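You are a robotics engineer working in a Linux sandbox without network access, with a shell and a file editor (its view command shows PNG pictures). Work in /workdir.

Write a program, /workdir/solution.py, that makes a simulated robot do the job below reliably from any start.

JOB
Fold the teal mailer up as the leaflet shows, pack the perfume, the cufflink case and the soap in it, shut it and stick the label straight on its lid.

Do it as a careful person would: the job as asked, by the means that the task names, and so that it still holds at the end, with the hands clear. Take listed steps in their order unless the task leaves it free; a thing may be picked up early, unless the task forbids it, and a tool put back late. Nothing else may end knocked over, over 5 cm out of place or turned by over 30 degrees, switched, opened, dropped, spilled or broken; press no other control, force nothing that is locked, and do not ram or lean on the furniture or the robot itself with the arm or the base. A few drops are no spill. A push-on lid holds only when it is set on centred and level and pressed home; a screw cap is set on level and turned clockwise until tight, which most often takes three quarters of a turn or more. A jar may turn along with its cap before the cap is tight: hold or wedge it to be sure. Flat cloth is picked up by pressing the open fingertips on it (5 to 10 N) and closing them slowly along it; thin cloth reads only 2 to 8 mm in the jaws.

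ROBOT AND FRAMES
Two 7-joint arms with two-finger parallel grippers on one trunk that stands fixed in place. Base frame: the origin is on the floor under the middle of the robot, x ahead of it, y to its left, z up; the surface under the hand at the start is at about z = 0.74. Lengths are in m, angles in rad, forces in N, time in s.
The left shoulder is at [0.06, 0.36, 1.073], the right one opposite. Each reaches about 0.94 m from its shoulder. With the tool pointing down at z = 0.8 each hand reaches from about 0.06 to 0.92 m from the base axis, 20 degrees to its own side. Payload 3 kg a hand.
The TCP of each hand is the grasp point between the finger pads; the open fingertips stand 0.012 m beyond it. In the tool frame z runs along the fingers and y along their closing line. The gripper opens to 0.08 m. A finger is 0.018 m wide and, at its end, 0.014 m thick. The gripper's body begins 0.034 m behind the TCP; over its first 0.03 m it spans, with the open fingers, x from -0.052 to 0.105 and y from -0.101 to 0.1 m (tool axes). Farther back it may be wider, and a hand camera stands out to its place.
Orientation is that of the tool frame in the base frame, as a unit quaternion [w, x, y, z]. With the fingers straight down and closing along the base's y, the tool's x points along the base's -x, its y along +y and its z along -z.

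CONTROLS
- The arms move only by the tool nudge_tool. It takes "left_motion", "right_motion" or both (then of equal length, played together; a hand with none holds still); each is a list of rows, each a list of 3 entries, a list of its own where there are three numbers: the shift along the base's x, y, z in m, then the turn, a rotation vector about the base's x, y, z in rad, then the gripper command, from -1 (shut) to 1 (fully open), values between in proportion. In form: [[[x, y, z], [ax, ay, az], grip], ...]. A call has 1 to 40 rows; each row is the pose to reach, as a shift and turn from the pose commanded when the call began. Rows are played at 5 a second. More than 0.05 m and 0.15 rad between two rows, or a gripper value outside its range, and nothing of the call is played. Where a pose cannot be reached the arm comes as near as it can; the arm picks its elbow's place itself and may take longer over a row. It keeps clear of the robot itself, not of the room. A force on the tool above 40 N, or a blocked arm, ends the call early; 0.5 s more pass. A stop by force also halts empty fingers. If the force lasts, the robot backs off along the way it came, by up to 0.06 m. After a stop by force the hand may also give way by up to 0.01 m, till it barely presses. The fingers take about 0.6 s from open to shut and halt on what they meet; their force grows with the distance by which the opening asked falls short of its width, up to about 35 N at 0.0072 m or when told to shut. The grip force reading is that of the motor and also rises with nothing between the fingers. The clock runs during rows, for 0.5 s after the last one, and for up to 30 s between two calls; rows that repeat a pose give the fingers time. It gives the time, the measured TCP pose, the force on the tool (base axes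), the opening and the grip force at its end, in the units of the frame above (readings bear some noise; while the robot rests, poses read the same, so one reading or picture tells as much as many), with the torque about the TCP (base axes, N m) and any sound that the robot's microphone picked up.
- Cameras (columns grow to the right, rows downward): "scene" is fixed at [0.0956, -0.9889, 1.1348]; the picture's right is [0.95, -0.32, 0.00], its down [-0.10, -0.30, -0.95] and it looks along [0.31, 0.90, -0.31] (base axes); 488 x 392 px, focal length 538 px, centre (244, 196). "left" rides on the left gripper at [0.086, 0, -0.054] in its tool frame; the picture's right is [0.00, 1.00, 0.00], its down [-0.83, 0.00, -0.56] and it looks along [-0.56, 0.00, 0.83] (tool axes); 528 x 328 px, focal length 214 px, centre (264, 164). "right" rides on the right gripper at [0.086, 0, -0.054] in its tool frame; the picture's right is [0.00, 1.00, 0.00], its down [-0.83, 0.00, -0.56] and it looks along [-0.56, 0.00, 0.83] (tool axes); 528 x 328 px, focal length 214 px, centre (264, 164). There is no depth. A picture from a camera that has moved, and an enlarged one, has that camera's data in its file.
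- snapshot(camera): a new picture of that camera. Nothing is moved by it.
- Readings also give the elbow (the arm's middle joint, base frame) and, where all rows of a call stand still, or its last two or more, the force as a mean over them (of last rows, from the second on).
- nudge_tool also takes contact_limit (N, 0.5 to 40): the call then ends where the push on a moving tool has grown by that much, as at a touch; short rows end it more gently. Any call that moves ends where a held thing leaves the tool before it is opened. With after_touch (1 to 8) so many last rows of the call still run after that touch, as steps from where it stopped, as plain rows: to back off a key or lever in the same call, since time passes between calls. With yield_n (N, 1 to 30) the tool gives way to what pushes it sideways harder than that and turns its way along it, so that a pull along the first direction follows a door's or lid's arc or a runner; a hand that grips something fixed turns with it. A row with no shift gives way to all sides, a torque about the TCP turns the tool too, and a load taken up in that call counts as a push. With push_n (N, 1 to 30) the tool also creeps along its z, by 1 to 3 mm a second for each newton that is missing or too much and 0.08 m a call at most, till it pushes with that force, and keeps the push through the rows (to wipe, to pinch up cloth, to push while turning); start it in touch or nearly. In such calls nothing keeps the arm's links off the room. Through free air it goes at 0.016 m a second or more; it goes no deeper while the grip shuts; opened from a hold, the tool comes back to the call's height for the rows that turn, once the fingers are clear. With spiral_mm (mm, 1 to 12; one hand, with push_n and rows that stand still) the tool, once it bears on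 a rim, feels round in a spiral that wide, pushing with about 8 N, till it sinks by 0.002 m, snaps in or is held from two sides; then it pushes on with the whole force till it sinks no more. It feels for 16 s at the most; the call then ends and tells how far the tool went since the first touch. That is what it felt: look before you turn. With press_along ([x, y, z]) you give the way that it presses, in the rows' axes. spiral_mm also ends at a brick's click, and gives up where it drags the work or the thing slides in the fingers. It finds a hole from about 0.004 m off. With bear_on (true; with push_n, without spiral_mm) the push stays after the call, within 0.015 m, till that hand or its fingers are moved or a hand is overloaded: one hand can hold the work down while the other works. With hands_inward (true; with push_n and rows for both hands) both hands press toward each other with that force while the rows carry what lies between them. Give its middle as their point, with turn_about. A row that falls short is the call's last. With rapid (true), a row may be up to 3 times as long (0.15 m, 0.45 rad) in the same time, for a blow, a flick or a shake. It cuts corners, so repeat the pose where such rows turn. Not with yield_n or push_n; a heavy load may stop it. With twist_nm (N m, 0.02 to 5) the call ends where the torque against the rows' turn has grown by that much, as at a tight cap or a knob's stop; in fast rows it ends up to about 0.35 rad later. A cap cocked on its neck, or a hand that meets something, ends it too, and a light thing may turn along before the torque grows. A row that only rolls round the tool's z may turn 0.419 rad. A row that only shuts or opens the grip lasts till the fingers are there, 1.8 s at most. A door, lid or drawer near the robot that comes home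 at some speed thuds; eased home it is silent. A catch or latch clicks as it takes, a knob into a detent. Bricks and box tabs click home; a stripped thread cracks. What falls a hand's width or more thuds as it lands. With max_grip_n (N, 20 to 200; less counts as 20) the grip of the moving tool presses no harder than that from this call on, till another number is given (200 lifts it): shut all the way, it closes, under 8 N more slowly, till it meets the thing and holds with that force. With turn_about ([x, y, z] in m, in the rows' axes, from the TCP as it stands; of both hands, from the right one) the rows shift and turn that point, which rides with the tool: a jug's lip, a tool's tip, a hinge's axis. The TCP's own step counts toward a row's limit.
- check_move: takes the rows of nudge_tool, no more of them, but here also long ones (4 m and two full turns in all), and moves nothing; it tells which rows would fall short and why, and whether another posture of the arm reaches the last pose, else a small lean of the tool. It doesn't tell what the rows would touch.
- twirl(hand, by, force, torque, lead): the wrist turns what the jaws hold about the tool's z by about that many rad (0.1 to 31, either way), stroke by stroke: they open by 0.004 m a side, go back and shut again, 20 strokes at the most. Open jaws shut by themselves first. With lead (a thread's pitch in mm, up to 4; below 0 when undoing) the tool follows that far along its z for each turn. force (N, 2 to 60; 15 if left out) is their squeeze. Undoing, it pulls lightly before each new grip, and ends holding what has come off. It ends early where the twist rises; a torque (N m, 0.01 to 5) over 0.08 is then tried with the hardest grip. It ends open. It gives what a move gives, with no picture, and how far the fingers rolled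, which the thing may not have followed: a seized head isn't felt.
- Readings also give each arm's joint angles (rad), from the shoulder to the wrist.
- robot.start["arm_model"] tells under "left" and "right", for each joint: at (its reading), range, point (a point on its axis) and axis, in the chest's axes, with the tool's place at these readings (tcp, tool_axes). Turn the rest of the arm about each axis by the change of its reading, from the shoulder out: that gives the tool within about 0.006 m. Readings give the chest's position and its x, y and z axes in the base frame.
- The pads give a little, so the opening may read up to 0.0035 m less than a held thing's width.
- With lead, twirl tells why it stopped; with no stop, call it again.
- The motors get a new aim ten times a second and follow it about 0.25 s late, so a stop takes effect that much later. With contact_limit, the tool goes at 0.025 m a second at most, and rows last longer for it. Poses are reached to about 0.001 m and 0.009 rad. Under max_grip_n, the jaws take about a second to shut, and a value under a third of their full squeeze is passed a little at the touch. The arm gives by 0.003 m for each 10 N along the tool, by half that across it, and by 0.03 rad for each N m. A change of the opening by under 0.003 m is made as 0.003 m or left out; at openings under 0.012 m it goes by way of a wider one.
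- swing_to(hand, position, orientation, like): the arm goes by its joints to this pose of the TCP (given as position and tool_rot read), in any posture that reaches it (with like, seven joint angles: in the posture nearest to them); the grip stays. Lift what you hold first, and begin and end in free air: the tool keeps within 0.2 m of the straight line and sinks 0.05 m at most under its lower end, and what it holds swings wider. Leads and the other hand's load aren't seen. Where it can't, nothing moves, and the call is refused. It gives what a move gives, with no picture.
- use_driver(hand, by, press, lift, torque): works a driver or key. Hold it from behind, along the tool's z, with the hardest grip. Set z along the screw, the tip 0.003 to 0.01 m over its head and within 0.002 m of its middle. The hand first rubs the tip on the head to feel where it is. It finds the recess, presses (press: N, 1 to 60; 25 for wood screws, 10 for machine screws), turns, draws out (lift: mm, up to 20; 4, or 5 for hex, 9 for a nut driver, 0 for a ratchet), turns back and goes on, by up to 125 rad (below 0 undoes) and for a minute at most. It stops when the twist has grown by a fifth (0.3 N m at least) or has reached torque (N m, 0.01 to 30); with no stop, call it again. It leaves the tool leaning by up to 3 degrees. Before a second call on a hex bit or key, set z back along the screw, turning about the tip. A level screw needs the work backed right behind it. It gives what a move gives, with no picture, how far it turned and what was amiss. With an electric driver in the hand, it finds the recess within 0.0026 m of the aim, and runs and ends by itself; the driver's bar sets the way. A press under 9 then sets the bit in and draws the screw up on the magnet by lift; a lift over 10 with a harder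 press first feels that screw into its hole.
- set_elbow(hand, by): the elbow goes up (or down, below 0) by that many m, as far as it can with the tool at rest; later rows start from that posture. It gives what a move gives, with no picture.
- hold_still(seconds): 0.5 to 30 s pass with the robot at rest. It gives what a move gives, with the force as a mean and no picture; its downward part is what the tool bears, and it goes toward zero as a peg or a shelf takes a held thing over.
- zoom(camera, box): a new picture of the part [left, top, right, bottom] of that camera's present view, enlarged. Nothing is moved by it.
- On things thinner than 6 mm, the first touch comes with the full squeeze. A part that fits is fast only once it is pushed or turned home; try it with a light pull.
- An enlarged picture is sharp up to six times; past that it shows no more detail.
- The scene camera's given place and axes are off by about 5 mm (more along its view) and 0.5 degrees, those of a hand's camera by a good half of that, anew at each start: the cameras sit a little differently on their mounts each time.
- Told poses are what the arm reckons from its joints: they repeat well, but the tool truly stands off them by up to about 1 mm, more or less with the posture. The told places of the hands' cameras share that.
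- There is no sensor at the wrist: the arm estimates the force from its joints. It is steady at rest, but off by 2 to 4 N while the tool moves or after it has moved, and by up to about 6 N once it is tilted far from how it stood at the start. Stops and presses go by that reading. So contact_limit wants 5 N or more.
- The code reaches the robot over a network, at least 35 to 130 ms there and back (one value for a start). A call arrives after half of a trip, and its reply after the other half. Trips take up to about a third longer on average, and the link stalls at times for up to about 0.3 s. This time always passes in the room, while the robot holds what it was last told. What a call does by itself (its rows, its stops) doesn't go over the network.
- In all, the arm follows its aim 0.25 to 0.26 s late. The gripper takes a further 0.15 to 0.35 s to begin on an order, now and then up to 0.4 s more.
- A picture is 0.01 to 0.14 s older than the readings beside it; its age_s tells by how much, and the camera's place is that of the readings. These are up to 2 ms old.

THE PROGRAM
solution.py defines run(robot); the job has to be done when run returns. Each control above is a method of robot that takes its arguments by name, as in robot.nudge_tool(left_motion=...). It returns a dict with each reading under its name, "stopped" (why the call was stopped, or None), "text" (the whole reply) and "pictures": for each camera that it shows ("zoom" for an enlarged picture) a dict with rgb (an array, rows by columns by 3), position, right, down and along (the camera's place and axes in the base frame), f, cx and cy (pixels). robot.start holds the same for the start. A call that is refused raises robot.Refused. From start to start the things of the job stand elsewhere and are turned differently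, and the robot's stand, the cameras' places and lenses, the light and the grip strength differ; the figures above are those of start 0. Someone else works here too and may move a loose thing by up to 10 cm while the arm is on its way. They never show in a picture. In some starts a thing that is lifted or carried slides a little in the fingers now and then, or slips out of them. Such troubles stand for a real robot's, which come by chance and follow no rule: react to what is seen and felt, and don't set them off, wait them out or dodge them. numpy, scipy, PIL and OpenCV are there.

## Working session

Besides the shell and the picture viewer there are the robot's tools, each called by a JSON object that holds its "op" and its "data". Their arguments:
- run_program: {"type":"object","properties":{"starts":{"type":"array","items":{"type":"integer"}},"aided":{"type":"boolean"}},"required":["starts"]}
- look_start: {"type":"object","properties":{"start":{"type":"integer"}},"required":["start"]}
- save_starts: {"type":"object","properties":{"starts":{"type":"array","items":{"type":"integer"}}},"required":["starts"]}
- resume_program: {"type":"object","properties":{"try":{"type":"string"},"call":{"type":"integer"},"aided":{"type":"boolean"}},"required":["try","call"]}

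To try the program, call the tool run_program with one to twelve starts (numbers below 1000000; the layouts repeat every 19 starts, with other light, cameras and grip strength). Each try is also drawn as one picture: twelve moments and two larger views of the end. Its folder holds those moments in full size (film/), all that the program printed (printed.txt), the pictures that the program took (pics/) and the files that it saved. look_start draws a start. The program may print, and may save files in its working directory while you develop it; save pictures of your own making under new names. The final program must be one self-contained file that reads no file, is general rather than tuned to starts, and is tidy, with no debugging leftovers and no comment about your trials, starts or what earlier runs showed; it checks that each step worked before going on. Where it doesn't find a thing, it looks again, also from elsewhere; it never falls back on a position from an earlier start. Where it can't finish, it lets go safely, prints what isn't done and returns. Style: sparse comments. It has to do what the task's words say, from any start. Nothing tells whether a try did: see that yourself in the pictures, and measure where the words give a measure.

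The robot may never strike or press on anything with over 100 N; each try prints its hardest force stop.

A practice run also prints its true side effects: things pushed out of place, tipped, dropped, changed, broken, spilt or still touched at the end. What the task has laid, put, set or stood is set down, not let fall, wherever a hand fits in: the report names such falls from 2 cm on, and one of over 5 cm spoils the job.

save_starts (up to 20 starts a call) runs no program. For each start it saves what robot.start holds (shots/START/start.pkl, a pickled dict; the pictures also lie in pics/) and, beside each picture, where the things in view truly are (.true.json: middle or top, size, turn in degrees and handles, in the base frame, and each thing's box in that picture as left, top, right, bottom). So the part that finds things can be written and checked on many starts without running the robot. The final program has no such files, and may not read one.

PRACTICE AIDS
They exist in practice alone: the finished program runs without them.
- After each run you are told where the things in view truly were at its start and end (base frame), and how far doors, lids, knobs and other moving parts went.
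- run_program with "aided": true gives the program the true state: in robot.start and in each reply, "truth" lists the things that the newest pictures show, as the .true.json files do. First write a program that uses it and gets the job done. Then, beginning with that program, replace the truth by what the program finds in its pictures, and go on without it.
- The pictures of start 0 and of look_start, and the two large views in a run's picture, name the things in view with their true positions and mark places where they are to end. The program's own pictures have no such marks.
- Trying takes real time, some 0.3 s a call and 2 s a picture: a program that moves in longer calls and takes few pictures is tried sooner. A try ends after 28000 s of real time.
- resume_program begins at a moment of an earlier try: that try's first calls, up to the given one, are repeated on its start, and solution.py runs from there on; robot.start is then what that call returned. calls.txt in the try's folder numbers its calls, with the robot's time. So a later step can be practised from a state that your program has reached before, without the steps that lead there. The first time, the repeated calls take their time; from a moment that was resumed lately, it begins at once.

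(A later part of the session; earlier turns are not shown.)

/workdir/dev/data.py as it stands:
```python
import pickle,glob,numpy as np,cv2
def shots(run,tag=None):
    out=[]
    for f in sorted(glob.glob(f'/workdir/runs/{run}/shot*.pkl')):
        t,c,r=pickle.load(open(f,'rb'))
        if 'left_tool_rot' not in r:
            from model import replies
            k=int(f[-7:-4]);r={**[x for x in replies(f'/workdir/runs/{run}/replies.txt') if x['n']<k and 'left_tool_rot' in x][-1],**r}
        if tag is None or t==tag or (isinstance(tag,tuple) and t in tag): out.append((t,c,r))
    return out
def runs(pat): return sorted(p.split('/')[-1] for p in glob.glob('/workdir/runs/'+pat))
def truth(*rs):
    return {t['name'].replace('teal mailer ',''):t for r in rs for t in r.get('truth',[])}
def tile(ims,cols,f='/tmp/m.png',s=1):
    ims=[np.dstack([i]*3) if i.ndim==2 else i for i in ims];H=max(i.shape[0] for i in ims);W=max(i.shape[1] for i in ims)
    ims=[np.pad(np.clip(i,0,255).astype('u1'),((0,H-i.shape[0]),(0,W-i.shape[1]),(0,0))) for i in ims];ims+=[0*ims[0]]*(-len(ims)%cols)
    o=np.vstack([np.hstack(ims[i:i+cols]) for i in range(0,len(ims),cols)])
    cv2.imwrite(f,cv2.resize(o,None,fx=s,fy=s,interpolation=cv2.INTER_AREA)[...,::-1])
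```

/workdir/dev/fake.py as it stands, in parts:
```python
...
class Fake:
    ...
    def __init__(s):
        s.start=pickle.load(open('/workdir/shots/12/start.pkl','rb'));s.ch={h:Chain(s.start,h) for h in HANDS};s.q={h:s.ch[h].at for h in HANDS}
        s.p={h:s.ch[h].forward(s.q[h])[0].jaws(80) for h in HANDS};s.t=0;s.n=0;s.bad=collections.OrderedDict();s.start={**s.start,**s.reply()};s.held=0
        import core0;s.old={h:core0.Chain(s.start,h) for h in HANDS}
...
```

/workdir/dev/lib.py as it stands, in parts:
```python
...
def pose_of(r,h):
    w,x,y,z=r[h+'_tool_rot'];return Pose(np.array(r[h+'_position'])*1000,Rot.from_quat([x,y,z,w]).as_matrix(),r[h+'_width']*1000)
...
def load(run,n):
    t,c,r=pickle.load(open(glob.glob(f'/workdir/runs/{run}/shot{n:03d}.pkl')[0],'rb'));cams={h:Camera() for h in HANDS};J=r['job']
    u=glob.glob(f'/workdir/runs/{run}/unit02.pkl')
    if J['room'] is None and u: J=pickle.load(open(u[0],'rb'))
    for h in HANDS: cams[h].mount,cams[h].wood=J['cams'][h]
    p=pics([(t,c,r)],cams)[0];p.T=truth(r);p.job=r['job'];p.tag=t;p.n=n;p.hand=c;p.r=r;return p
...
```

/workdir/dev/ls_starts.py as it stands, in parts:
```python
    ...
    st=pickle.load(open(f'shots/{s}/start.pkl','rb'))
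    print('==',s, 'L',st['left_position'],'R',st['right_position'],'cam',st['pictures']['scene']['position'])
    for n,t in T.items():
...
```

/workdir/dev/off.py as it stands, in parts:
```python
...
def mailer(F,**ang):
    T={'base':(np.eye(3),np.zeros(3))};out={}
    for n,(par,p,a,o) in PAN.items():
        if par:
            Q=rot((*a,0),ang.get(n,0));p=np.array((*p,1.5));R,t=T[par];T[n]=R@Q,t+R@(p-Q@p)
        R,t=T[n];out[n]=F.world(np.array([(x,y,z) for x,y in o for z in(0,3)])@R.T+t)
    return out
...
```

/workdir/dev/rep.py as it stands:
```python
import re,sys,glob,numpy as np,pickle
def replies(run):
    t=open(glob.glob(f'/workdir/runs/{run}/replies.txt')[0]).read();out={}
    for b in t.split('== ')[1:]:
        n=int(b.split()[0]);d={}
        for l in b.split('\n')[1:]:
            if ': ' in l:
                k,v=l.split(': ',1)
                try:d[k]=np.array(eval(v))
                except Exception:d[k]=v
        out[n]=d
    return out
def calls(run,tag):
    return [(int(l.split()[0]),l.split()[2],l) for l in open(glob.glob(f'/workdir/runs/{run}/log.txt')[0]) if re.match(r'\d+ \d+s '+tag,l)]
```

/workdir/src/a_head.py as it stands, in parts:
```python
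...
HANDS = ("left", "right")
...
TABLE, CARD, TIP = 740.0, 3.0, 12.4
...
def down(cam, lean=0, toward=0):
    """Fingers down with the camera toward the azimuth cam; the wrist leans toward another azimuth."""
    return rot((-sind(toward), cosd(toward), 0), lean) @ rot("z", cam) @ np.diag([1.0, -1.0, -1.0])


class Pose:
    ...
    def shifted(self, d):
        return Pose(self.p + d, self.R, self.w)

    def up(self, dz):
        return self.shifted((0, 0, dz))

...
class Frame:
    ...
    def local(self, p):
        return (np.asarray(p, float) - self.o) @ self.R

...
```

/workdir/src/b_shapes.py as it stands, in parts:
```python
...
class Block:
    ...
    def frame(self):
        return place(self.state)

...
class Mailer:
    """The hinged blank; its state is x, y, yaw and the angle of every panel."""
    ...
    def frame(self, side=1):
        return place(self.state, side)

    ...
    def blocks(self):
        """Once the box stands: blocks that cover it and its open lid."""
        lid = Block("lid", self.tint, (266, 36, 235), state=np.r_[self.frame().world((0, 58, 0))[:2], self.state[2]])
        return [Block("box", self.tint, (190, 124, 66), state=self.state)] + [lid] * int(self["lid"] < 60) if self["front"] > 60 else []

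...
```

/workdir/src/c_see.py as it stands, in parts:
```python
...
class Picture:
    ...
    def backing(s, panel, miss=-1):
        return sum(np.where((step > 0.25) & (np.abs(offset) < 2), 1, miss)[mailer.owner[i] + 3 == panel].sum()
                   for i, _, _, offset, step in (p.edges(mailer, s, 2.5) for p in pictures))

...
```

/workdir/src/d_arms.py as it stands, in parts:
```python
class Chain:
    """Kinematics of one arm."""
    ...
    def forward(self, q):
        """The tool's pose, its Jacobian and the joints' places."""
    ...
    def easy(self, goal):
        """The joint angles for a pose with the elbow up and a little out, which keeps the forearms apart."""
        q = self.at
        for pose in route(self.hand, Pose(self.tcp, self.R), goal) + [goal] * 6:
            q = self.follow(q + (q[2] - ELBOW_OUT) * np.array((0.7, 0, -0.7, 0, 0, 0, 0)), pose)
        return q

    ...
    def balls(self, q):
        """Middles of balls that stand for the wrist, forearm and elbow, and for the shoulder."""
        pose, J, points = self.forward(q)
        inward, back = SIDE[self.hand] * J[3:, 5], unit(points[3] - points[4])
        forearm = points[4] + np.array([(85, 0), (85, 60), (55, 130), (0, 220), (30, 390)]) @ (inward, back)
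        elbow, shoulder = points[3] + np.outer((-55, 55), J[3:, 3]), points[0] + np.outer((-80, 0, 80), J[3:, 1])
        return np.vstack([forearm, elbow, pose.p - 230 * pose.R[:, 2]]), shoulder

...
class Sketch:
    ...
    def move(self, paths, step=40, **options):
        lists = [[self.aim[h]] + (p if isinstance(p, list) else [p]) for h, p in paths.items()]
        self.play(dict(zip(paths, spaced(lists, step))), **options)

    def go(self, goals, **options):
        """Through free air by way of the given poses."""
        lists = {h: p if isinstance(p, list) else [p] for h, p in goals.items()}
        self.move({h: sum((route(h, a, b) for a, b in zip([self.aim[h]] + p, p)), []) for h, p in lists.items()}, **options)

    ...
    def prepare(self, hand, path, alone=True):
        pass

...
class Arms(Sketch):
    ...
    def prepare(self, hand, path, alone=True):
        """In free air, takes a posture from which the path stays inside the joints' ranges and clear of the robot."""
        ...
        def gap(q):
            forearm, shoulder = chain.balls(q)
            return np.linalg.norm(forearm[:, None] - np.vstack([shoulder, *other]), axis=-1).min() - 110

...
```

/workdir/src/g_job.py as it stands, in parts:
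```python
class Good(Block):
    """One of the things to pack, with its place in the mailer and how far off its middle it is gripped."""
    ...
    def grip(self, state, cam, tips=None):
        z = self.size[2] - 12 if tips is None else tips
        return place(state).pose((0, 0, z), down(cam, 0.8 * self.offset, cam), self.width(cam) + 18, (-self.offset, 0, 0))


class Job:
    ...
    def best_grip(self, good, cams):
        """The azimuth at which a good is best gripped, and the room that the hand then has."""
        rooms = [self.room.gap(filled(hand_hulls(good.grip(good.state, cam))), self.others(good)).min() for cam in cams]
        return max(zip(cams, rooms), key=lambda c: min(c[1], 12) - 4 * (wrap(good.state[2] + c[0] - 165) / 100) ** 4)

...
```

```bash
cd /workdir && cat src/a_head.py src/f_plan.py && sed -n 1,191p src/b_shapes.py
```

```text
import re
from contextlib import suppress

import cv2
import numpy as np
from scipy import ndimage
from scipy.optimize import least_squares
from scipy.spatial.transform import Rotation as Rot

# Lengths are in mm and angles in degrees.
HANDS = ("left", "right")
SIDE = {"left": -1, "right": 1}
TABLE, CARD, TIP = 740.0, 3.0, 12.4
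ELBOW_OUT = 0.45
CELL = 4.0
GRID_X, GRID_Y = np.arange(40, 1040, CELL), np.arange(-760, 740, CELL)


class Trouble(Exception):
    """A step cannot be finished."""


class Stopped(Trouble):
    """A move ended early."""


class Cramped(Stopped):
    """An arm could not follow a move."""


def sind(a):
    return np.sin(np.radians(a))


def cosd(a):
    return np.cos(np.radians(a))


def wrap(a, period=360):
    return (a + period / 2) % period - period / 2


def unit(v):
    return v / (np.linalg.norm(v, axis=-1, keepdims=True) + 1e-12)


def rot(axis, deg):
    a = np.array({"x": (1, 0, 0), "y": (0, 1, 0), "z": (0, 0, 1)}[axis] if isinstance(axis, str) else axis, float)
    return Rot.from_rotvec(unit(a) * np.radians(deg)).as_matrix()


def down(cam, lean=0, toward=0):
    """Fingers down with the camera toward the azimuth cam; the wrist leans toward another azimuth."""
    return rot((-sind(toward), cosd(toward), 0), lean) @ rot("z", cam) @ np.diag([1.0, -1.0, -1.0])


class Pose:
    """TCP, tool axes and jaw opening."""

    def __init__(self, p, R, w=0.0):
        self.p, self.R, self.w = np.array(p, float), R, w

    def shifted(self, d):
        return Pose(self.p + d, self.R, self.w)

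    def up(self, dz):
        return self.shifted((0, 0, dz))

    def jaws(self, w):
        return Pose(self.p, self.R, w)

    def toward(self, o, t):
        v = Rot.from_matrix(o.R @ self.R.T).as_rotvec()
        return Pose(self.p + (o.p - self.p) * t, Rot.from_rotvec(v * t).as_matrix() @ self.R, self.w + (o.w - self.w) * t)

    def gap(self, o):
        return np.array([np.linalg.norm(o.p - self.p), Rot.from_matrix(o.R @ self.R.T).magnitude()])


class Frame:
    """A frame on the table; with side -1 its x is mirrored, so that either hand can work at +x."""

    def __init__(self, o, yaw, side=1):
        self.o, self.yaw, self.side = np.array(o, float), yaw, side
        self.R = rot("z", yaw) @ np.diag([side, 1.0, 1.0])

    def facing(self, side):
        return Frame(self.o, self.yaw, side)

    def world(self, p):
        return np.asarray(p, float) @ self.R.T + self.o

    def local(self, p):
        return (np.asarray(p, float) - self.o) @ self.R

    def pose(self, p, R, w=0.0, at=(0, 0, 0)):
        """The pose that puts the tool point `at` (from the fingertips' middle) on the local point p."""
        p = np.asarray(p, float) - R @ (np.array(at, float) + (0, 0, TIP))
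        return Pose(self.world(p), self.R @ R @ np.diag([1.0, self.side, 1.0]), w)


def place(state, side=1):
    return Frame((state[0], state[1], TABLE), state[2], side)


def hand_hulls(q):
    """Corner points of the convex parts of a hand and its wrist."""
    def box(xs, ys, zs):
        return [(x, y, z) for x in xs for y in ys for z in zs]

    def drum(r, zs):
        return [(r * cosd(a), r * sind(a), z) for a in range(0, 360, 45) for z in zs]

    h = q.w / 2
    parts = [box((-17, 17), (-92, 92), (-46.5,)) + box((-20, 20), (-101, 101), (-56,)) + box((-29, 29), (-96, 96), (-118, -150)),
             box((-52, -30), (-16, 16), (-58, -98)),
             [(x, y, z) for y in (-13, 13) for x, z in ((90, -61), (109, -83), (88, -97), (73, -75), (28, -110), (26, -99))],
             drum(48, (-125, -210)) + drum(58, (-260, -300))]
    for s in (-1, 1):
        parts += [box((-8.8, 8.8), (s * h, s * (h + 13.5)), (0, -18)),
                  box((-8.8, 8.8), (s * (h + 7), s * (h + 15)), (-18,)) + box((-10.5, 10.5), (s * (h + 10), s * (h + 24.5)), (-35, -47))]
    return [(np.array(P) + (0, 0, TIP)) @ q.R.T + q.p for P in parts]


def crowding(gap, wanted):
    return np.maximum(wanted - gap, 0) ** 2


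def filled(hulls):
    """Points all over convex bodies."""
    t = np.linspace(0, 0.5, 4)[:, None, None, None]
    return np.vstack([(P * t + P[:, None] * (1 - t)).reshape(-1, 3) for P in hulls])


def hand_gap(q, blocks):
    return min((b.gap(filled(hand_hulls(q))).min() for b in blocks), default=np.inf)


def underside(P):
    """Thins points to the lowest one over each patch of table."""
    P = P[np.argsort(P[:, 2])]
    return P[np.unique(np.round(P[:, :2] / 14) @ (1000, 1), return_index=True)[1]]


def swept(steps):
    """The room that the hands need for (step, side) pairs, about a mailer at the origin that faces the robot."""
    sketch = Sketch({h: ready(place((0, 0, -90)), h) for h in HANDS})
    for step, side in steps:
        step(sketch, place((0, 0, -90), side))
    poses = sketch.poses[:1]
    for q in sketch.poses:
        if (q.gap(poses[-1]) > (10, 0.08)).any():
            poses.append(q)
    return underside(np.vstack([underside(filled(hand_hulls(q))) for q in poses]))


class Room:
    """The table's edges and what stands on it."""

    def __init__(self, front, left, foot, label):
        self.front, self.left, self.leaflet, self.label = front, left, place(foot), label

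    def gap(self, P, blocks=()):
        """From points to the nearest of the robot's stand, the leaflet, the label's feeder and the given blocks."""
        gaps = [box_gap(P, (0, 0, TABLE - 50), (145, 500, 52)),
                box_gap(self.leaflet.local(P) @ rot("x", -30), (0, 100, 150), (225, 100, 165)),
                box_gap(self.label.frame().local(P), (0, 29, 0), (60, 71, 70))]
        return np.min(gaps + [b.gap(P) for b in blocks], 0)

    def inside(self, P):
        """How far points lie from the table's edges and the leaflet's foot."""
        return np.min([P[..., 0] - self.front, self.left - P[..., 1],
                       box_gap(self.leaflet.local(P), (0, 200, 0), (225, 200, 100))], 0)


class Stage:
    """Where the mailer may lie for some steps: clear of everything, and where the arms have room in their joints."""

    def __init__(self, room, steps, body, nearest, farthest, ideal):
        self.room, self.nearest, self.farthest, self.ideal = room, nearest, farthest, ideal
        self.cloud = underside(np.vstack([swept(steps), body]))

    def cost(self, spots, turn=0):
        x, gap = spots[:, 0], self.room.gap(self.cloud @ rot("z", turn).T + np.pad(spots, ((0, 0), (0, 1)))[:, None]).min(1)
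        return (crowding(gap, 25) + crowding(x - self.nearest, 25) + crowding(self.farthest - x, 25)
                + (((spots - self.ideal) / (14, 20)) ** 2).sum(1))

    def choose(self, near):
        """The best spot, with a liking for staying near the last one."""
        best = np.array((450.0, 20.0))
        for step, n in ((25, 8), (5, 4)):
            spots = best + step * np.mgrid[-n:n + 1, -n:n + 1].reshape(2, -1).T
            best = spots[(self.cost(spots) + 0.1 * np.linalg.norm(spots - near[:2], axis=1)).argmin()]
        self.spot = np.r_[best, -90]
        if self.suits(near, 20):
            self.spot = np.r_[near[:2], -90]
        return self.spot

    def suits(self, state, leeway=90, straight=6):
        turn = wrap(state[2] + 90)
        return self.cost(state[None, :2], turn)[0] - self.cost(self.spot[None, :2])[0] + straight * turn ** 2 < leeway


class Slide:
    """Strokes that take the blank to a spot, round whatever is in the way; places are those of its middle."""

    STEP, MIDDLE, FOLLOWS = np.array((12, 12, 7.5)), np.array((0, 50, 0)), np.array((0.9, 0.9, 0.72))

    def __init__(self, room, mailer, spot, blocks):
        self.room, self.mailer, self.blocks = room, mailer, blocks
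        goal = self.middle(spot)
        self.first = goal - self.STEP * np.round((goal - (room.front + 45, -400, -270)) / self.STEP)
        self.nodes = self.first + self.STEP * np.moveaxis(np.mgrid[:28, :58, :48], 0, -1)
        free, toll = room.gap(grid(1), blocks), []
        rim = mailer.rim(np.r_[0, 0, 0, mailer.state[3:]])[0]
        rim = underside(rim[mailer.cut & (rim[:, 2] < TABLE + 80)]) - self.MIDDLE
        for nodes in np.moveaxis(self.nodes, 2, 0):
            P = nodes[:, :, None, :2] + (rim @ rot("z", nodes[0, 0, 2]).T)[:, :2]
            gap = ndimage.map_coordinates(free, np.moveaxis(P - (GRID_X[0], GRID_Y[0]), -1, 0) / CELL, order=0).min(-1)
            toll.append((crowding(gap, 25) + crowding(nodes[..., 0] - room.front, 75)) / 100)
        self.toll = np.stack(toll, -1)
        self.rest = np.where(np.abs(self.nodes - goal).max(-1) < 1, 0.0, 1e6)
        lengths = np.linalg.norm(np.mgrid[-1:2, -1:2, -1:2].T * (1, 1, 2), axis=-1).T
        for _ in range(80):
            self.rest = np.minimum(self.rest, self.toll + ndimage.grey_erosion(self.rest, structure=-lengths, mode="nearest"))

    def middle(self, state):
        return np.r_[place(state).world(self.MIDDLE)[:2], wrap(state[2] + 90) - 90]

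    def stroke(self, state):
        """The next stroke's two lines and spread, and where it should leave the blank."""
        now = self.middle(state)
        way = self.nodes - now
        near = (np.hypot(way[..., 0], way[..., 1]) < 170) & (np.abs(way[..., 2]) < (44 if self.mailer["back"] < 15 else 12))
        steps = np.abs(way[near] / self.STEP)
        along = (now + way[near] * np.linspace(0.1, 1, 10)[:, None, None] - self.first) / self.STEP
        toll = ndimage.map_coordinates(self.toll, np.moveaxis(along, -1, 0), order=1, mode="nearest").mean(0)
        order = np.argsort(self.rest[near] + 0.6 * np.linalg.norm(steps * (1, 1, 2), axis=1) + 0.8 * toll * steps.max(1))
        options = []
        for end in self.nodes[near][order[np.arange(16) ** 2]]:
            after = np.r_[place(end).world(-self.MIDDLE)[:2], end[2]]
            options.append((*max(self.holds(state, after), key=lambda hold: hold[0]), after))
            if options[-1][0] > 8:
                break
        return max(options, key=lambda option: option[0])[1:]

    def holds(self, before, after):
        """Ways to press on the blank for a stroke, each with the room that it leaves."""
        flat = [(y, 105, skew) for y in (15, 50, 85, 115) for skew in (0, -20, 20)]
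        for y, spread, skew in flat if self.mailer["back"] < 15 else [(-22, 192, wrap(before[2] + 90))]:
            ends = [place(s).world((0, y, 0))[:2] for s in (before, after)]
            way = np.r_[ends[1] - ends[0], wrap(after[2] - before[2])] / self.FOLLOWS
            a = np.r_[ends[0], -90 + skew * max(0, 1 - abs(way[2]) / 60) - way[2] / 2]
            room = 20
            for line, state in ((a, before), (a + way, after)):
                for h in HANDS:
                    tip = place(line, SIDE[h]).world((spread, 0, 0))
                    room = min(room, tip[0] - self.room.front - 8, self.mailer.depth(place(state).local(tip)) - 4,
                               self.room.gap(np.vstack(hand_hulls(shove_pose(h, line, spread))), self.blocks).min())
            yield room - 0.02 * (y + abs(skew)), a, a + way, spread


def mirrored(half):
    return half + [(-x, y) for x, y in half[::-1]]


def rectangle(a, b):
    return mirrored([(a / 2, -b / 2), (a / 2, b / 2)])


def blank_panels():
    """name: (parent, hinge point, hinge axis, outline) of the flat blank; x runs right, y toward the lid."""
    panels = {"base": (None, (0, 0), (1, 0), rectangle(181.4, 118)),
              "front": ("base", (0, -59), (-1, 0), mirrored([(87.5, -119.8), (87.5, -59)])),
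              "back": ("base", (0, 59), (1, 0), mirrored([(87.5, 59), (87.5, 120)])),
              "lid": ("back", (0, 120), (1, 0), mirrored([(79.5, 120), (79.5, 234.5)])),
              "tuck": ("lid", (0, 234.5), (1, 0), mirrored([(75, 234.5), (75, 270), (69, 282.5), (55, 288.7)]))}
    ear = [(87.5, 62), (142, 62), (142, 102), (117, 115.7), (87.5, 117.7)]
    for s, n in ((1, "right "), (-1, "left ")):
        for name, parent, hinge, outline in (
                ("front ear", "front", 87.5, [(x, -y) for x, y in ear[::-1]]),
                ("back ear", "back", 87.5, ear),
                ("outer", "base", 90.7, [(90.7, -60), (152, -60), (152, 60), (90.7, 60)]),
                ("top", n + "outer", 152, [(152, -56), (158.5, -56), (158.5, 56), (152, 56)]),
                ("inner", n + "top", 158.5, [(158.5, -56), (217.5, -53), (217.5, 53), (158.5, 56)]),
                ("wing", "lid", 79.5, [(79.5, 121.5), (98.5, 129), (108.5, 137.5), (122, 155), (131.3, 171), (131.3, 209.5), (79.5, 227.5)])):
            panels[n + name] = (parent, (s * hinge, 0), (0, -s), [(s * x, y) for x, y in outline[::s]])
    return panels


def border(outline, gap):
    """Points along an anticlockwise outline, and the outward direction at each."""
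    points, outward = [], []
    for a, b in zip(np.array(outline, float), np.roll(outline, -1, 0)):
        length = np.linalg.norm(b - a)
        n = max(1, int(length / gap))
        points += [(*(a + (b - a) * (i + 0.5) / n), 0) for i in range(n)]
        outward += [((b - a)[1] / length, (a - b)[0] / length, 0)] * n
    return np.array(points), np.array(outward)


def box_gap(P, middle, half):
    d = np.abs(P - middle) - half
    return np.linalg.norm(np.maximum(d, 0), axis=-1) + np.minimum(d.max(-1), 0)


class Block:
    """An upright box; its state is x, y and yaw."""

    bleed = 0

    def __init__(self, name, tint, size, foot=0.0, state=None):
        self.name, self.tint, self.size, self.foot, self.state = name, tint, size, foot, state
        self.points, self.outward = border(rectangle(*size[:2]), 4)

    def frame(self):
        return place(self.state)

    def gap(self, P, state=None):
        return box_gap(place(self.state if state is None else state).local(P), 0, np.multiply(self.size, (0.5, 0.5, 1)))

    def rim(self, state):
        F, P = place(state), np.vstack([self.points + (0, 0, self.foot + z) for z in (0, self.size[2])])
        return F.world(P), np.vstack([self.outward] * 2) @ F.R.T

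    def tangents(self, state):
        return np.cross(self.rim(state)[1], (0, 0, 1))

    def shown(self, state, picture):
        P, out = self.rim(state)
        facing = ((picture.position - P) * out).sum(1) > 0
        return facing == (np.arange(len(P)) < len(self.points))


class HeldLabel(Block):
    """The label in the air; its state is x, y, yaw, height, pitch and roll."""

    def __init__(self, label):
        super().__init__(label.name, label.tint, label.size)

    def axes(self, state):
        return rot("z", state[2]) @ rot("x", state[4]) @ rot("y", state[5])

    def rim(self, state):
        R = self.axes(state)
        return self.points @ R.T + place(state).world((0, 0, state[3])), self.outward @ R.T

    def tangents(self, state):
        return np.cross(self.outward, (0, 0, 1)) @ self.axes(state).T

    def shown(self, state, picture):
        return True


class Mailer:
    """The hinged blank; its state is x, y, yaw and the angle of every panel."""

    name, tint = "mailer", "teal"
    bleed = 1.8  # Pixels by which a background e times as bright eats into the card.

    def __init__(self):
        self.panels = blank_panels()
        self.index = {n: 3 + i for i, n in enumerate(self.panels)}
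        self.borders = [border(p[3], 6) for p in self.panels.values()]
        self.sides = [border(p[3], 1000) for p in self.panels.values()]
        self.owner = np.tile(np.repeat(np.arange(len(self.panels)), [len(b[0]) for b in self.borders]), 2)
        self.state, self.fast = np.zeros(3 + len(self.panels)), {"left top", "right top", "tuck"}
        beyond = np.vstack([P + 0.5 * out for P, out in self.borders])
        self.cut = np.tile(~np.any([self.within(i, beyond) for i in range(len(self.panels))], 0), 2)
        for i, (P, out) in enumerate(self.borders):
            P -= out * ~self.cut[self.owner == i][:len(P), None]

    def __getitem__(self, name):
        return self.state[self.index[name]]

    def __setitem__(self, name, angle):
        self.state[self.index[name]] = angle

    def frame(self, side=1):
        return place(self.state, side)

    def loose(self, state):
        """The numbers of the state that are worth fitting: panels that are locked or lie on the table cannot move."""
        raised = {None: False}
        for name, (parent, *_) in self.panels.items():
            raised[name] = raised[parent] or state[self.index[name]] > 4
        return [0, 1, 2] + [i for name, i in self.index.items() if raised[name] and name not in self.fast]

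    def lock(self, hand):
        for name, angle in (("outer", 90), ("top", 79), ("inner", 101), ("front ear", 90), ("back ear", 90)):
            self[f"{hand} {name}"] = angle
            self.fast.add(f"{hand} {name}")
        self["front"] = self["back"] = 89.5
        self.fast |= {"front", "back"}

    def blocks(self):
        """Once the box stands: blocks that cover it and its open lid."""
        lid = Block("lid", self.tint, (266, 36, 235), state=np.r_[self.frame().world((0, 58, 0))[:2], self.state[2]])
        return [Block("box", self.tint, (190, 124, 66), state=self.state)] + [lid] * int(self["lid"] < 60) if self["front"] > 60 else []

    def within(self, i, P):
        middle, out = self.sides[i]
        return (P @ out.T < (middle * out).sum(1)).all(1)

    def depth(self, p):
        """How far inside the flat blank's outline a point lies."""
        rim = np.vstack([P for P, _ in self.borders] * 2)[self.cut]
        inside = any(self.within(i, p[None])[0] for i in range(len(self.panels)))
        return np.linalg.norm(rim - p, axis=1).min() * (1 if inside else -1)

    def placements(self, state):
        F = place(state)
        T = {None: (F.R, F.o)}
        turns = Rot.from_rotvec([(*p[2], 0) for p in self.panels.values()] * np.radians(state[3:, None])).as_matrix()
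        for (name, (parent, hinge, _, _)), Q in zip(self.panels.items(), turns):
            (R, t), p = T[parent], np.array((*hinge, CARD / 2))
            T[name] = R @ Q, t + R @ (p - Q @ p)
        return list(T.values())[1:]

    def rim(self, state):
        T = self.placements(state)
        P = [(P + (0, 0, z)) @ R.T + t for z in (0, CARD) for (P, _), (R, t) in zip(self.borders, T)]
        return np.vstack(P), np.vstack([out @ R.T for (_, out), (R, _) in zip(self.borders, T)] * 2)

    def tangents(self, state):
        return np.vstack([np.cross(out, (0, 0, 1)) @ R.T for (_, out), (R, _) in zip(self.borders, self.placements(state))] * 2)

    def corners(self, state):
        return [np.array([(x, y, CARD / 2) for x, y in p[3]]) @ R.T + t
                for p, (R, t) in zip(self.panels.values(), self.placements(state))]

    def first_hit(self, T, eye, P):
        """How far behind each point the line of sight first meets card."""
        first = np.full(len(P), np.inf)
        for i, (R, t) in enumerate(T):
            e, d = (eye - t) @ R, (P - eye) @ R
            s = (CARD * (e[2] > 0) - e[2]) / (d[:, 2] + 1e-9)
            first = np.where((s > 0) & self.within(i, e + d * s[:, None]), np.minimum(first, s), first)
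        return (first - 1) * np.linalg.norm(P - eye, axis=1)

    def shown(self, state, picture):
        """The rim points where teal ends: against the room, or at a brown cut edge."""
        T, (P, out) = self.placements(state), self.rim(state)
        normal = np.array([R[:, 2] for R, _ in T])[self.owner] * np.repeat((-1, 1), len(P) // 2)[:, None]
        sight = unit(picture.position - P)
        along = np.cross(out, normal)
        aside = unit(np.cross(along, sight))
        aside *= np.sign((aside * out).sum(1))[:, None]
        brown = self.cut & ((sight * out).sum(1) > 0.55)
        alone = np.isinf([self.first_hit(T, picture.position, P + d * aside) for d in (1.5, 5)]).all(0)
        return ((sight * normal).sum(1) > 0.1) & (self.first_hit(T, picture.position, P) > -1.5) & (brown | alone)
```

```bash
cd /workdir && cat > /tmp/a.py <<'E'
from lib import *
from rep import *
np.set_printoptions(precision=2)
run='080_start31';R=replies(run);U=pickle.load(open(f'/workdir/runs/{run}/unit14.pkl','rb'))
S=pickle.load(open('/workdir/shots/12/start.pkl','rb'));ch=Chain(S,'left');m=Mailer();m.state=U['mailer']
print(m.state[:3])
for n in (278,279,294,339):
    r=R[n]
    if 'left_position' not in r: continue
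    q=r['left_joint angles'];B=ch.balls(q)[0]
    print(n,q,pose_of(r,'left').p,ch.forward(q)[0].p);print(B-(0,0,740));print([b.gap(B)-55 for b in m.blocks()][1])
g=Good("perfume", "pink", (80, 30, 22), (-36, 3, 90), 6)
print('y',list(range(100,400,30)))
for x in range(520,800,30):
    print(x,[int(m.blocks()[1].gap(ch.balls(ch.easy(g.grip((x,y,0),180)))[0]).min()-55) for y in range(100,400,30)])
import time;t=time.time();ch.easy(g.grip((600,200,0),180));print(time.time()-t)
E
./py /tmp/a.py
```

```text
[520.73  54.03 -90.78]
278 [ 0.09  0.66  0.22  1.67 -0.18  0.83 -0.16] [715.4 172.2 867.4] [716.05 173.03 867.16]
[[602.37 127.21 333.91]
 [553.6  144.51 364.29]
 [508.01 192.48 399.78]
 [455.58 269.37 445.44]
 [306.11 290.59 531.45]
 [300.99 266.55 540.23]
 [329.26 371.84 525.63]
 [715.82 172.71 357.16]]
[ 44.02  74.56 118.67 195.2  350.56 354.86 361.23 114.46]
279 [ 0.09  0.73  0.2   1.72 -0.19  0.64 -0.14] [716.7 171.4 815.9] [716.43 170.93 815.09]
[[589.91 133.26 275.94]
 [545.08 149.5  312.37]
 [504.26 196.18 354.61]
 [458.05 271.37 408.77]
 [319.58 289.68 512.25]
 [315.77 265.28 521.08]
 [342.12 371.05 506.31]
 [702.01 179.06 304.49]]
[-14.06  24.2   78.41 164.83 327.82 330.94 340.31  69.71]
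294 [ 0.09  0.73  0.21  1.72 -0.19  0.64 -0.14] [715.3 171.8 813.6] [714.86 171.57 812.84]
[[589.45 134.42 274.49]
 [544.82 150.68 311.15]
 [504.12 197.41 353.47]
 [458.02 272.7  407.63]
 [320.2  291.02 511.95]
 [316.45 266.65 520.83]
 [342.5  372.43 505.61]
 [701.53 180.76 302.27]]
[-15.51  23.07  77.54 164.46 327.57 330.6  340.26  68.06]
339 [ 0.08  0.74  0.22  1.72 -0.21  0.63 -0.13] [715.6 170.6 811. ] [715.57 170.1  811.17]
[[589.03 134.37 272.37]
 [544.53 150.91 309.06]
 [504.31 197.83 351.47]
 [459.02 273.28 405.78]
 [321.23 292.52 510.13]
 [317.9  268.08 519.56]
 [343.81 373.75 503.35]
 [701.57 179.33 300.56]]
[-17.63  21.11  75.71 162.76 326.02 329.04 338.61  67.19]
y [100, 130, 160, 190, 220, 250, 280, 310, 340, 370]
520 [14, 14, 15, 15, 23, 40, 62, 87, 114, 141]
550 [-14, -13, -13, -12, -1, 21, 47, 75, 104, 133]
580 [-37, -37, -36, -36, -16, 11, 40, 69, 99, 129]
610 [-38, -38, -38, -38, -17, 10, 40, 69, 99, 123]
640 [-32, -32, -32, -32, -14, 12, 41, 65, 85, 104]
670 [-17, -17, -16, -16, -10, 5, 25, 47, 68, 91]
700 [-47, -47, -46, -46, -35, -12, 11, 36, 59, 83]
730 [-68, -68, -68, -67, -42, -17, 7, 31, 56, 80]
760 [-41, -39, -38, -37, -35, -17, 6, 30, 54, 79]
790 [-45, -44, -42, -41, -31, -10, 12, 35, 58, 81]
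0.005652904510498047
```

```bash
cd /workdir && ./ed <<'E'
@@ g_
np.mgrid[-200:200:14, -110:110:14, :1]
=>
np.mgrid[-200:200:14, -110:300:14, :1]
@@ g_
        if self.best_grip(good, good.packing_cams)[1] < 4:
=>
        behind_lid = (self.mailer.frame().local(good.frame().o)[:2] > (-195, -10)).all()
        if behind_lid or self.best_grip(good, good.packing_cams)[1] < 4:
@@ g_
        self.fold(shut_lid, -1, "finish", {"lid": (90, 85), "tuck": (90, 0)})
=>
        self.fold(lambda arms, F: shut_lid(arms, F, self.mailer["lid"]), -1, "finish", {"lid": (90, 85), "tuck": (90, 0)})
@@ e_
def shut_lid(arms, F):
=>
def shut_lid(arms, F, lid=0):
@@ e_
    def on_tuck(a, tuck, lean):
=>
    def on_tuck(a, tuck):
@@ e_
                      down(180, lean, -90), 0, (0, 13.5, 0))

    fold = [roll(0, 50), roll(0, 0)] + [roll(a, 0, dz=-3) for a in range(0, 89, 11)]
    arms.go({hold: on_tuck(0, 88, 0).shifted(F.R @ (-70, 0, 90)), work: [roll(0, 50, 170), roll(0, 50, 125)]})
    arms.prepare(work, fold)
    arms.move({work: fold})
    arms.move({hold: [on_tuck(0, 88, 0).up(z) for z in (30, 8, 0)], work: roll(88, 0)})
    arms.move({work: [roll(88, 12, 60, 4), roll(88, 12, 110, 6), roll(60, 12, 150, 6),
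                      backing(140, 70, 130), backing(110, 78, 70), backing(72, 78, 50)]})
    arms.move({work: backing(72, 63, 50)}, 6)
    arms.move({hold: [on_tuck(*row) for row in ((0, 90, 0), (12, 90, 3), (25, 90, 6), (38, 92, 9), (50, 96, 12))]}, 10)
    arms.move({hold: [on_tuck(a, tuck, 15) for a, tuck in ((56, 104), (60, 108), (64, 108), (70, 106))]}, 5)
    arms.move({hold: [arms.aim[hold].shifted(F.R @ d) for d in ((0, -14, 4), (0, -20, 60))] + [on_lid(55).shifted(F.R @ (0, -15, 5))]})
    arms.move({hold: [on_lid(a) for a in (66, 75, 84, 88, 89.5, 91)] + [on_lid(92)] * 20}, 5)
=>
                      down(180, min(15, a / 4), -90), 0, (0, 13.5, 0))

    if lid < 15:
        fold = [roll(0, 50), roll(0, 0)] + [roll(a, 0, dz=-3) for a in range(0, 89, 11)]
        arms.go({hold: on_tuck(0, 88).shifted(F.R @ (-70, 0, 90)), work: [roll(0, 50, 170), roll(0, 50, 125)]})
        arms.prepare(work, fold)
        arms.move({work: fold})
        arms.move({hold: [on_tuck(0, 88).up(z) for z in (30, 8, 0)], work: roll(88, 0)})
        arms.move({work: [roll(88, 12, 60, 4), roll(88, 12, 110, 6), roll(60, 12, 150, 6), backing(140, 70, 130)]})
    else:
        arms.go({hold: on_tuck(min(lid, 48), 65).up(45), work: backing(140, 70, 130)})
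    arms.move({work: [backing(110, 78, 70)] + [backing(72, y, 50) for y in (78, 73, 68, 63)]})
    if lid < 58:
        steer = [(lid, 65)] * int(lid >= 15) + [(12, 90), (25, 90), (38, 93), (50, 101), (56, 110), (60, 114), (64, 114), (71, 108)]
        arms.move({hold: [on_tuck(a, tuck) for a, tuck in steer if a >= lid]}, 7)
        arms.move({hold: [arms.aim[hold].shifted(F.R @ d) for d in ((0, -14, 4), (0, -24, 60), (0, -24, 115))] + [on_lid(66).up(70)]})
    arms.move({hold: [on_lid(66).up(20)]}, 12)
    arms.move({hold: [on_lid(a) for a in (66, 75, 84, 88, 89.5, 91)] + [on_lid(92)] * 20}, 5)
E
for n in 25 37; do grep -n -B3 -A6 "!! Stopped" runs/080_start$n/log.txt | sed -e 's/perfume=[^ ]* //; s/case=[^ ]* //; s/soap=[^ ]* //' | cut -c1-260; done
```

```text
87-84 135s swing_to   
88-85 137s fold_front+9 rF=-7,-1,22  BW=43 
89-86 139s feel_edge+2   !! stopped in row 7 (left hand): the force on the tool passed its limit at 40 N (the readings are from after the 
90:  !! Stopped stopped in row 7 (left hand): the force on the tool passed its limit a
91-87 143s withdraw+11   mailer=429,-19,741,-92,0 
92-88 147s withdraw+11   
93-89 150s look+8   
94-92 153s look+10   
95-93 155s swing_to   
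96-95 157s look+11   
--
100-99 167s fold_front+6   
101-100 169s fold_front+9 rF=-5,-7,23  
102-101 171s feel_edge+2   !! stopped in row 7 (left hand): the force on the tool passed its limit at 40 N (the readings are from after the 
103:  !! Stopped stopped in row 7 (left hand): the force on the tool passed its limit a
104-102 176s withdraw+11   mailer=439,-20,741,-93,0 
105-103 179s withdraw+11   
106-104 182s look+8   
107-107 185s look+10   
108-109 188s look+11   
109-110 190s look+10   
85-83 145s swing_to   
86-84 147s fold_front+9 rF=-4,-5,23  
87-85 149s feel_edge+2   !! stopped in row 7 (left hand): the force on the tool passed its limit at 40 N (the readings are from after the 
88:  !! Stopped stopped in row 7 (left hand): the force on the tool passed its limit a
89-86 153s withdraw+11   mailer=454,-5,741,-93,0 
90-87 157s withdraw+11   
91-88 160s look+8   
92-91 162s look+10   
93-93 165s look+11   
94-94 167s look+10   
```

```bash
cd /workdir && sed -n 76,88p runs/080_start25/log.txt | cut -c1-200; grep -n "room\|spots" runs/080_start{25,37}/log.txt | cut -c1-200; grep -A30 "^== 86 " runs/080_start25/replies.txt | sed -n 1,26p | cut -c1-500; cat > /tmp/a.py <<'E'
from lib import *
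from rep import *
for run in runs('0[78][0-9]_*'):
    run=run.split('/')[-1]
    try:R=replies(run)
    except Exception: continue
    C=calls(run,'')
    o=[]
    for (n0,t0,_),(n,tag,l) in zip(C,C[1:]):
        if tag=='feel_edge+2':
            r=R[n];h=min(HANDS,key=lambda h:r[h+'_width']+r[h+'_position'][2]);o.append(f"{t0[:6]} {h[0]} z={pose_of(r,h).p[2]-740-TIP:.1f} F={r[h+'_wrist_force'][2]-R[n0][h+'_wrist_force'][2]:.0f}"+' STOP'*('!!' in l))
    print(run,*o,sep=' | ')
E
./py /tmp/a.py
```

```text
73 105s feel_edge+2 rF=-3,-8,26  
74 107s feel_edge+4 rF=-3,-7,26  
75 110s lift_back+16 rF=-4,-8,26  LLW=33 
76 114s lift_back+17 rF=-2,-6,26  LLW=54 
77 120s lift_back+18 lF=5,6,3 rF=-3,-6,27  BW=101 LLW=-14 
78 125s lift_back+19 rF=-2,-5,26  BW=46 LLW=8 
79 126s lift_back+20   
80 129s look+8   
  >look 421,-17,-91 share=0.94 ov=0.96 cpu=0.7 err=0.7,0.3,0.0
#### unit 6 fold_front call 82
83 134s fold_front+6   
84 135s swing_to   
85 137s fold_front+9 rF=-7,-1,22  BW=43 
runs/080_start25/log.txt:10:  room 244.0 548.0 716,144,-78 cal=0.97 lines=0.68 0.3,-0.2,6.8,0.0,-0.3,0.0 -0.7,3.4,3.3,-0.2,0.1,-0.6
runs/080_start25/log.txt:12:  spots lift:420,-20(1) front:420,-20(14) back:420,-20(14) left:510,-10(1) right:520,35(1) finish:410,5(46) aside:495,-115(1) cpu=1.7
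runs/080_start37/log.txt:10:  room 192.0 500.0 672,0,-84 cal=0.98 lines=0.60 1.4,0.6,1.7,0.0,-0.2,0.3 2.1,0.7,1.5,-0.1,-0.1,0.3
runs/080_start37/log.txt:12:  spots lift:350,-20(26) front:455,-5(1) back:395,-35(32) left:455,-10(22) right:480,135(41) finish:465,20(7) aside:500,-110(1) cpu=1.9
== 86 nudge_tool
time_s: 139.0
left_position: [0.2789, 0.0077, 0.7523]
left_tool_rot: [0.0, 0.713, 0.701, 0.0]
left_wrist_force: [-1.9, 0.1, 0.4]
left_ft_torque: [-0.05, -0.14, 0.14]
left_width: 0.01
left_grasp_force: 0.1
left_joint angles: [-1.04, -0.695, 2.286, 2.494, 1.309, 0.524, -1.484]
left_elbow: [-0.01, 0.118, 1.2811]
right_position: [0.4501, -0.1084, 0.7553]
right_tool_rot: [-0.001, 0.983, -0.183, 0.002]
right_wrist_force: [-1.1, 1.1, 1.9]
right_ft_torque: [-0.24, -0.18, -0.07]
right_width: 0.08
right_grasp_force: 0.0
right_joint angles: [0.248, 0.482, 0.241, 2.449, -0.476, 0.248, -1.848]
right_elbow: [0.266, -0.288, 1.3159]
left joints allow a turn about the tool's z of: [2.443, -3.491]
chest position: [-0.0, 0.0001, 1.0729]
chest axes: [[1.0, 0.0, 0.0], [0.0, 1.0, 0.0], [0.0, 0.0, 1.0]]
stops so far: 1, the hardest at 40 N
stopped in row 7 (left hand): the force on the tool passed its limit at 40 N (the readings are from after the stop); the commanded pose is now the measured one
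== 87 nudge_tool
time_s: 143.2
left_position: [0.279, 0.0076, 0.9397]
070_start30
071_start30
072_start30
073_start30
074_start13 | lift_b l z=-0.1 F=2 | fold_f l z=-0.0 F=3 | curl_s l z=-0.1 F=2 | curl_s r z=0.4 F=4
074_start16 | lift_b l z=-0.0 F=3 | fold_f l z=-0.2 F=3 | curl_s l z=0.1 F=3 | curl_s r z=-0.1 F=3
074_start18 | lift_b l z=-0.1 F=6 | fold_f l z=-0.2 F=1 | curl_s l z=-0.3 F=5 | curl_s r z=-0.4 F=2
074_start2 | lift_b l z=-0.0 F=4 | fold_f l z=-0.1 F=4 | curl_s l z=-0.1 F=1 STOP | curl_s l z=-0.1 F=3 | curl_s r z=-0.0 F=1
074_start3 | lift_b l z=-0.0 F=2 | fold_f l z=-0.0 F=6 | curl_s l z=-0.0 F=3
074_start4 | lift_b l z=-0.2 F=7 | lift_b l z=-0.2 F=2 | lift_b l z=-0.1 F=5 | lift_b l z=51.2 F=-2 STOP
074_start5
074_start9 | lift_b l z=-0.0 F=3 | fold_f l z=-0.1 F=3 | curl_s l z=-0.2 F=3 | curl_s r z=-0.0 F=2
075_start9 | curl_s l z=-0.2 F=2
076_start0 | lift_b l z=-0.1 F=4 | fold_f l z=-0.0 F=4 | curl_s l z=-0.1 F=3 | curl_s r z=0.2 F=5
076_start1 | lift_b l z=-0.5 F=1 | fold_f l z=-0.5 F=4 | curl_s l z=-0.6 F=4 | curl_s r z=-0.1 F=4
076_start10 | lift_b l z=-0.1 F=4 | fold_f l z=-0.2 F=2 | curl_s l z=-0.3 F=3 | curl_s r z=0.1 F=2
076_start15 | lift_b l z=-0.4 F=3 | fold_f l z=-0.3 F=3 | curl_s l z=-0.1 F=4 | curl_s r z=-0.4 F=3
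076_start17 | lift_b l z=-0.2 F=4 | fold_f l z=-0.2 F=3 | curl_s l z=-0.0 F=3
076_start3 | lift_b l z=0.1 F=0
076_start7 | lift_b l z=-0.0 F=2 | fold_f l z=-0.0 F=4 | curl_s l z=0.1 F=4
076_start8 | lift_b l z=0.2 F=6 | fold_f l z=0.2 F=4 | curl_s l z=0.1 F=3 | curl_s r z=-0.1 F=2
077_start3 | lift_b l z=-0.1 F=6
078_start3 | lift_b l z=-0.1 F=3
079_start7
080_start21 | lift_b l z=0.3 F=4 | fold_f l z=-0.2 F=5 | curl_s l z=0.3 F=5 | curl_s r z=-0.4 F=4
080_start23 | lift_b l z=-0.1 F=1 | fold_f l z=-0.3 F=3 | curl_s l z=-0.1 F=4 | curl_s r z=-0.1 F=7
080_start24 | lift_b l z=0.2 F=3 | fold_f l z=-0.0 F=5 | curl_s l z=-0.1 F=4 | curl_s r z=-0.1 F=4
080_start25 | lift_b l z=-0.1 F=4 | fold_f l z=-0.1 F=-1 STOP | fold_f l z=0.1 F=1 STOP | fold_f l z=-0.0 F=8 | curl_s l z=-0.0 F=3 | curl_s r z=-0.2 F=4
080_start26 | lift_b l z=-0.1 F=2 | fold_f l z=-0.1 F=5 | curl_s l z=-0.0 F=3 | curl_s r z=-0.5 F=2
080_start28 | lift_b l z=0.1 F=4 | fold_f l z=-0.0 F=4 | curl_s l z=0.1 F=3 | curl_s r z=-0.3 F=4
080_start31 | lift_b l z=-1.0 F=3 | fold_f l z=-0.7 F=1 | fold_f l z=-0.8 F=0 | curl_s l z=-0.6 F=0 | curl_s r z=0.2 F=8
080_start37 | lift_b l z=0.2 F=3 | fold_f l z=0.1 F=0 STOP | fold_f l z=0.4 F=7 | curl_s l z=0.1 F=5 | curl_s r z=-0.0 F=3
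```

```bash
cd /workdir && ./ed <<'E'
@@ e_
(28, 12, 4, 1.5, 0, -3, -6)
=>
(28, 12, 5, 2.5, 1, 0, -1, -3, -6)
@@ g_
attempt, tries=4):
=>
attempt, tries=5):
E
for n in 21 23 24 25 26 28 31 37; do echo "== $n"; grep -n "!!" runs/080_start$n/log.txt | grep -v "click\|forearm\|arm was blocked" | sed -e 's/perfume=[^ ]* //; s/case=[^ ]* //; s/soap=[^ ]* //' | cut -c1-170; done; cat build
```

```text
== 21
284:  !! Stopped something is not where it was
== 23
34:  !! Stopped something is not where it was
196:205 391s lock_side+25   mailer=509,37,741,-90,0 LWT=51 LIW=124 !! stopped in row 8 (left hand): the held thing left the tool; the commanded pose is now the measured o
198:207 394s press_side+6   LWT=58 LIW=122 !! stopped in row 6 (left hand): the held thing left the tool; the commanded pose is now the measured one
257:269 522s lock_side+25   mailer=455,124,742,-90,0 RIW=124 RWT=50 !! stopped in row 8 (right hand): the held thing left the tool; the commanded pose is now the measured
260:272 527s press_side+10   mailer=457,126,742,-90,0 RIW=118 RWT=62 !! stopped in row 3 (right hand): the held thing left the tool; the commanded pose is now the measure
306:326 614s set_down+2   !! stopped in row 15 (left hand): the force on the tool changed by as much as was asked; the commanded pose now l
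307:  !! Stopped stopped in row 15 (left hand): the force on the tool changed by as muc
== 24
259:272 553s lock_side+25   mailer=495,-1,741,-90,0 RIW=124 RWT=49 !! stopped in row 8 (right hand): the held thing left the tool; the commanded pose is now the measured 
263:276 559s press_side+10   !! stopped in row 1 (right hand): the held thing left the tool; the commanded pose is now the measured one
== 25
33:30 swing+4 !! REFUSED swing_to it found no way there; nothing moved
89:86 139s feel_edge+2   !! stopped in row 7 (left hand): the force on the tool passed its limit at 40 N (the readings are from after the 
90:  !! Stopped stopped in row 7 (left hand): the force on the tool passed its limit a
102:101 171s feel_edge+2   !! stopped in row 7 (left hand): the force on the tool passed its limit at 40 N (the readings are from after the 
103:  !! Stopped stopped in row 7 (left hand): the force on the tool passed its limit a
205:215 419s press_side+10   LIW=119 LWT=61 !! stopped in row 3 (left hand): the held thing left the tool; the commanded pose is now the measured one
== 26
192:200 393s press_side+6   mailer=514,44,742,-90,0 LIW=123 !! stopped in row 2 (left hand): the held thing left the tool; the commanded pose is now the measured one
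430:  !! Trouble the mailer's lid would not fold
== 28
37:35 48s skirt+7   !! stopped in row 6 (left hand): the held thing left the tool; the commanded pose is now the measured one
38:  !! Stopped stopped in row 6 (left hand): the held thing left the tool; the comman
54:53 73s skirt+7   !! stopped in row 1 (left hand): the held thing left the tool; the commanded pose is now the measured one
55:  !! Stopped stopped in row 1 (left hand): the held thing left the tool; the comman
56:54 75s withdraw+4   !! stopped in row 6 (left hand): the force on the tool changed by as much as was asked; the commanded pose now li
57:  !! Stopped stopped in row 6 (left hand): the force on the tool changed by as much
186:189 379s press_side+6   LIW=122 LWT=52 !! stopped in row 2 (left hand): the held thing left the tool; the commanded pose is now the measured one
== 31
121:125 224s look+8   !! stopped in row 2 (right hand): the force on the tool passed its limit at 40 N (the readings are from after the
122:  !! Stopped stopped in row 2 (right hand): the force on the tool passed its limit 
189:197 391s press_side+10   LIW=120 LWT=59 !! stopped in row 3 (left hand): the held thing left the tool; the commanded pose is now the measured one
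245:256 515s lock_side+25   mailer=521,52,741,-90,0 ROW=90 RWT=50 RIW=124 !! stopped in row 8 (right hand): the held thing left the tool; the commanded pose is now the me
248:259 520s press_side+10   RWT=61 RIW=119 !! stopped in row 3 (right hand): the held thing left the tool; the commanded pose is now the measured one
353:  !! Trouble the perfume could not be packed
== 37
87:85 149s feel_edge+2   !! stopped in row 7 (left hand): the force on the tool passed its limit at 40 N (the readings are from after the 
88:  !! Stopped stopped in row 7 (left hand): the force on the tool passed its limit a
#!/usr/bin/env python3
"""./build [until] [run unit] -> dev solution.py ; ./build final"""
import sys,glob,pickle,base64,os
os.chdir('/workdir');a=sys.argv[1:]
s=''.join(open(f).read() for f in sorted(glob.glob('src/*.py')))
if a!=['final']:
    r='None'
    if len(a)>1:
        d=glob.glob(f'runs/{a[1]}')[0];b=open(f'{d}/unit{int(a[2]):02d}.pkl','rb').read();r=f'__import__("pickle").loads(__import__("base64").b64decode({base64.b64encode(b)!r}))';print(d,'call',pickle.loads(b)['n'])
    s+=f'\n_UNTIL={a[0] if a else 99}\n_RESUME={r}\n'+open('dev/hooks.py').read()
open('solution.py','w').write(s);compile(s,'s','exec')
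```

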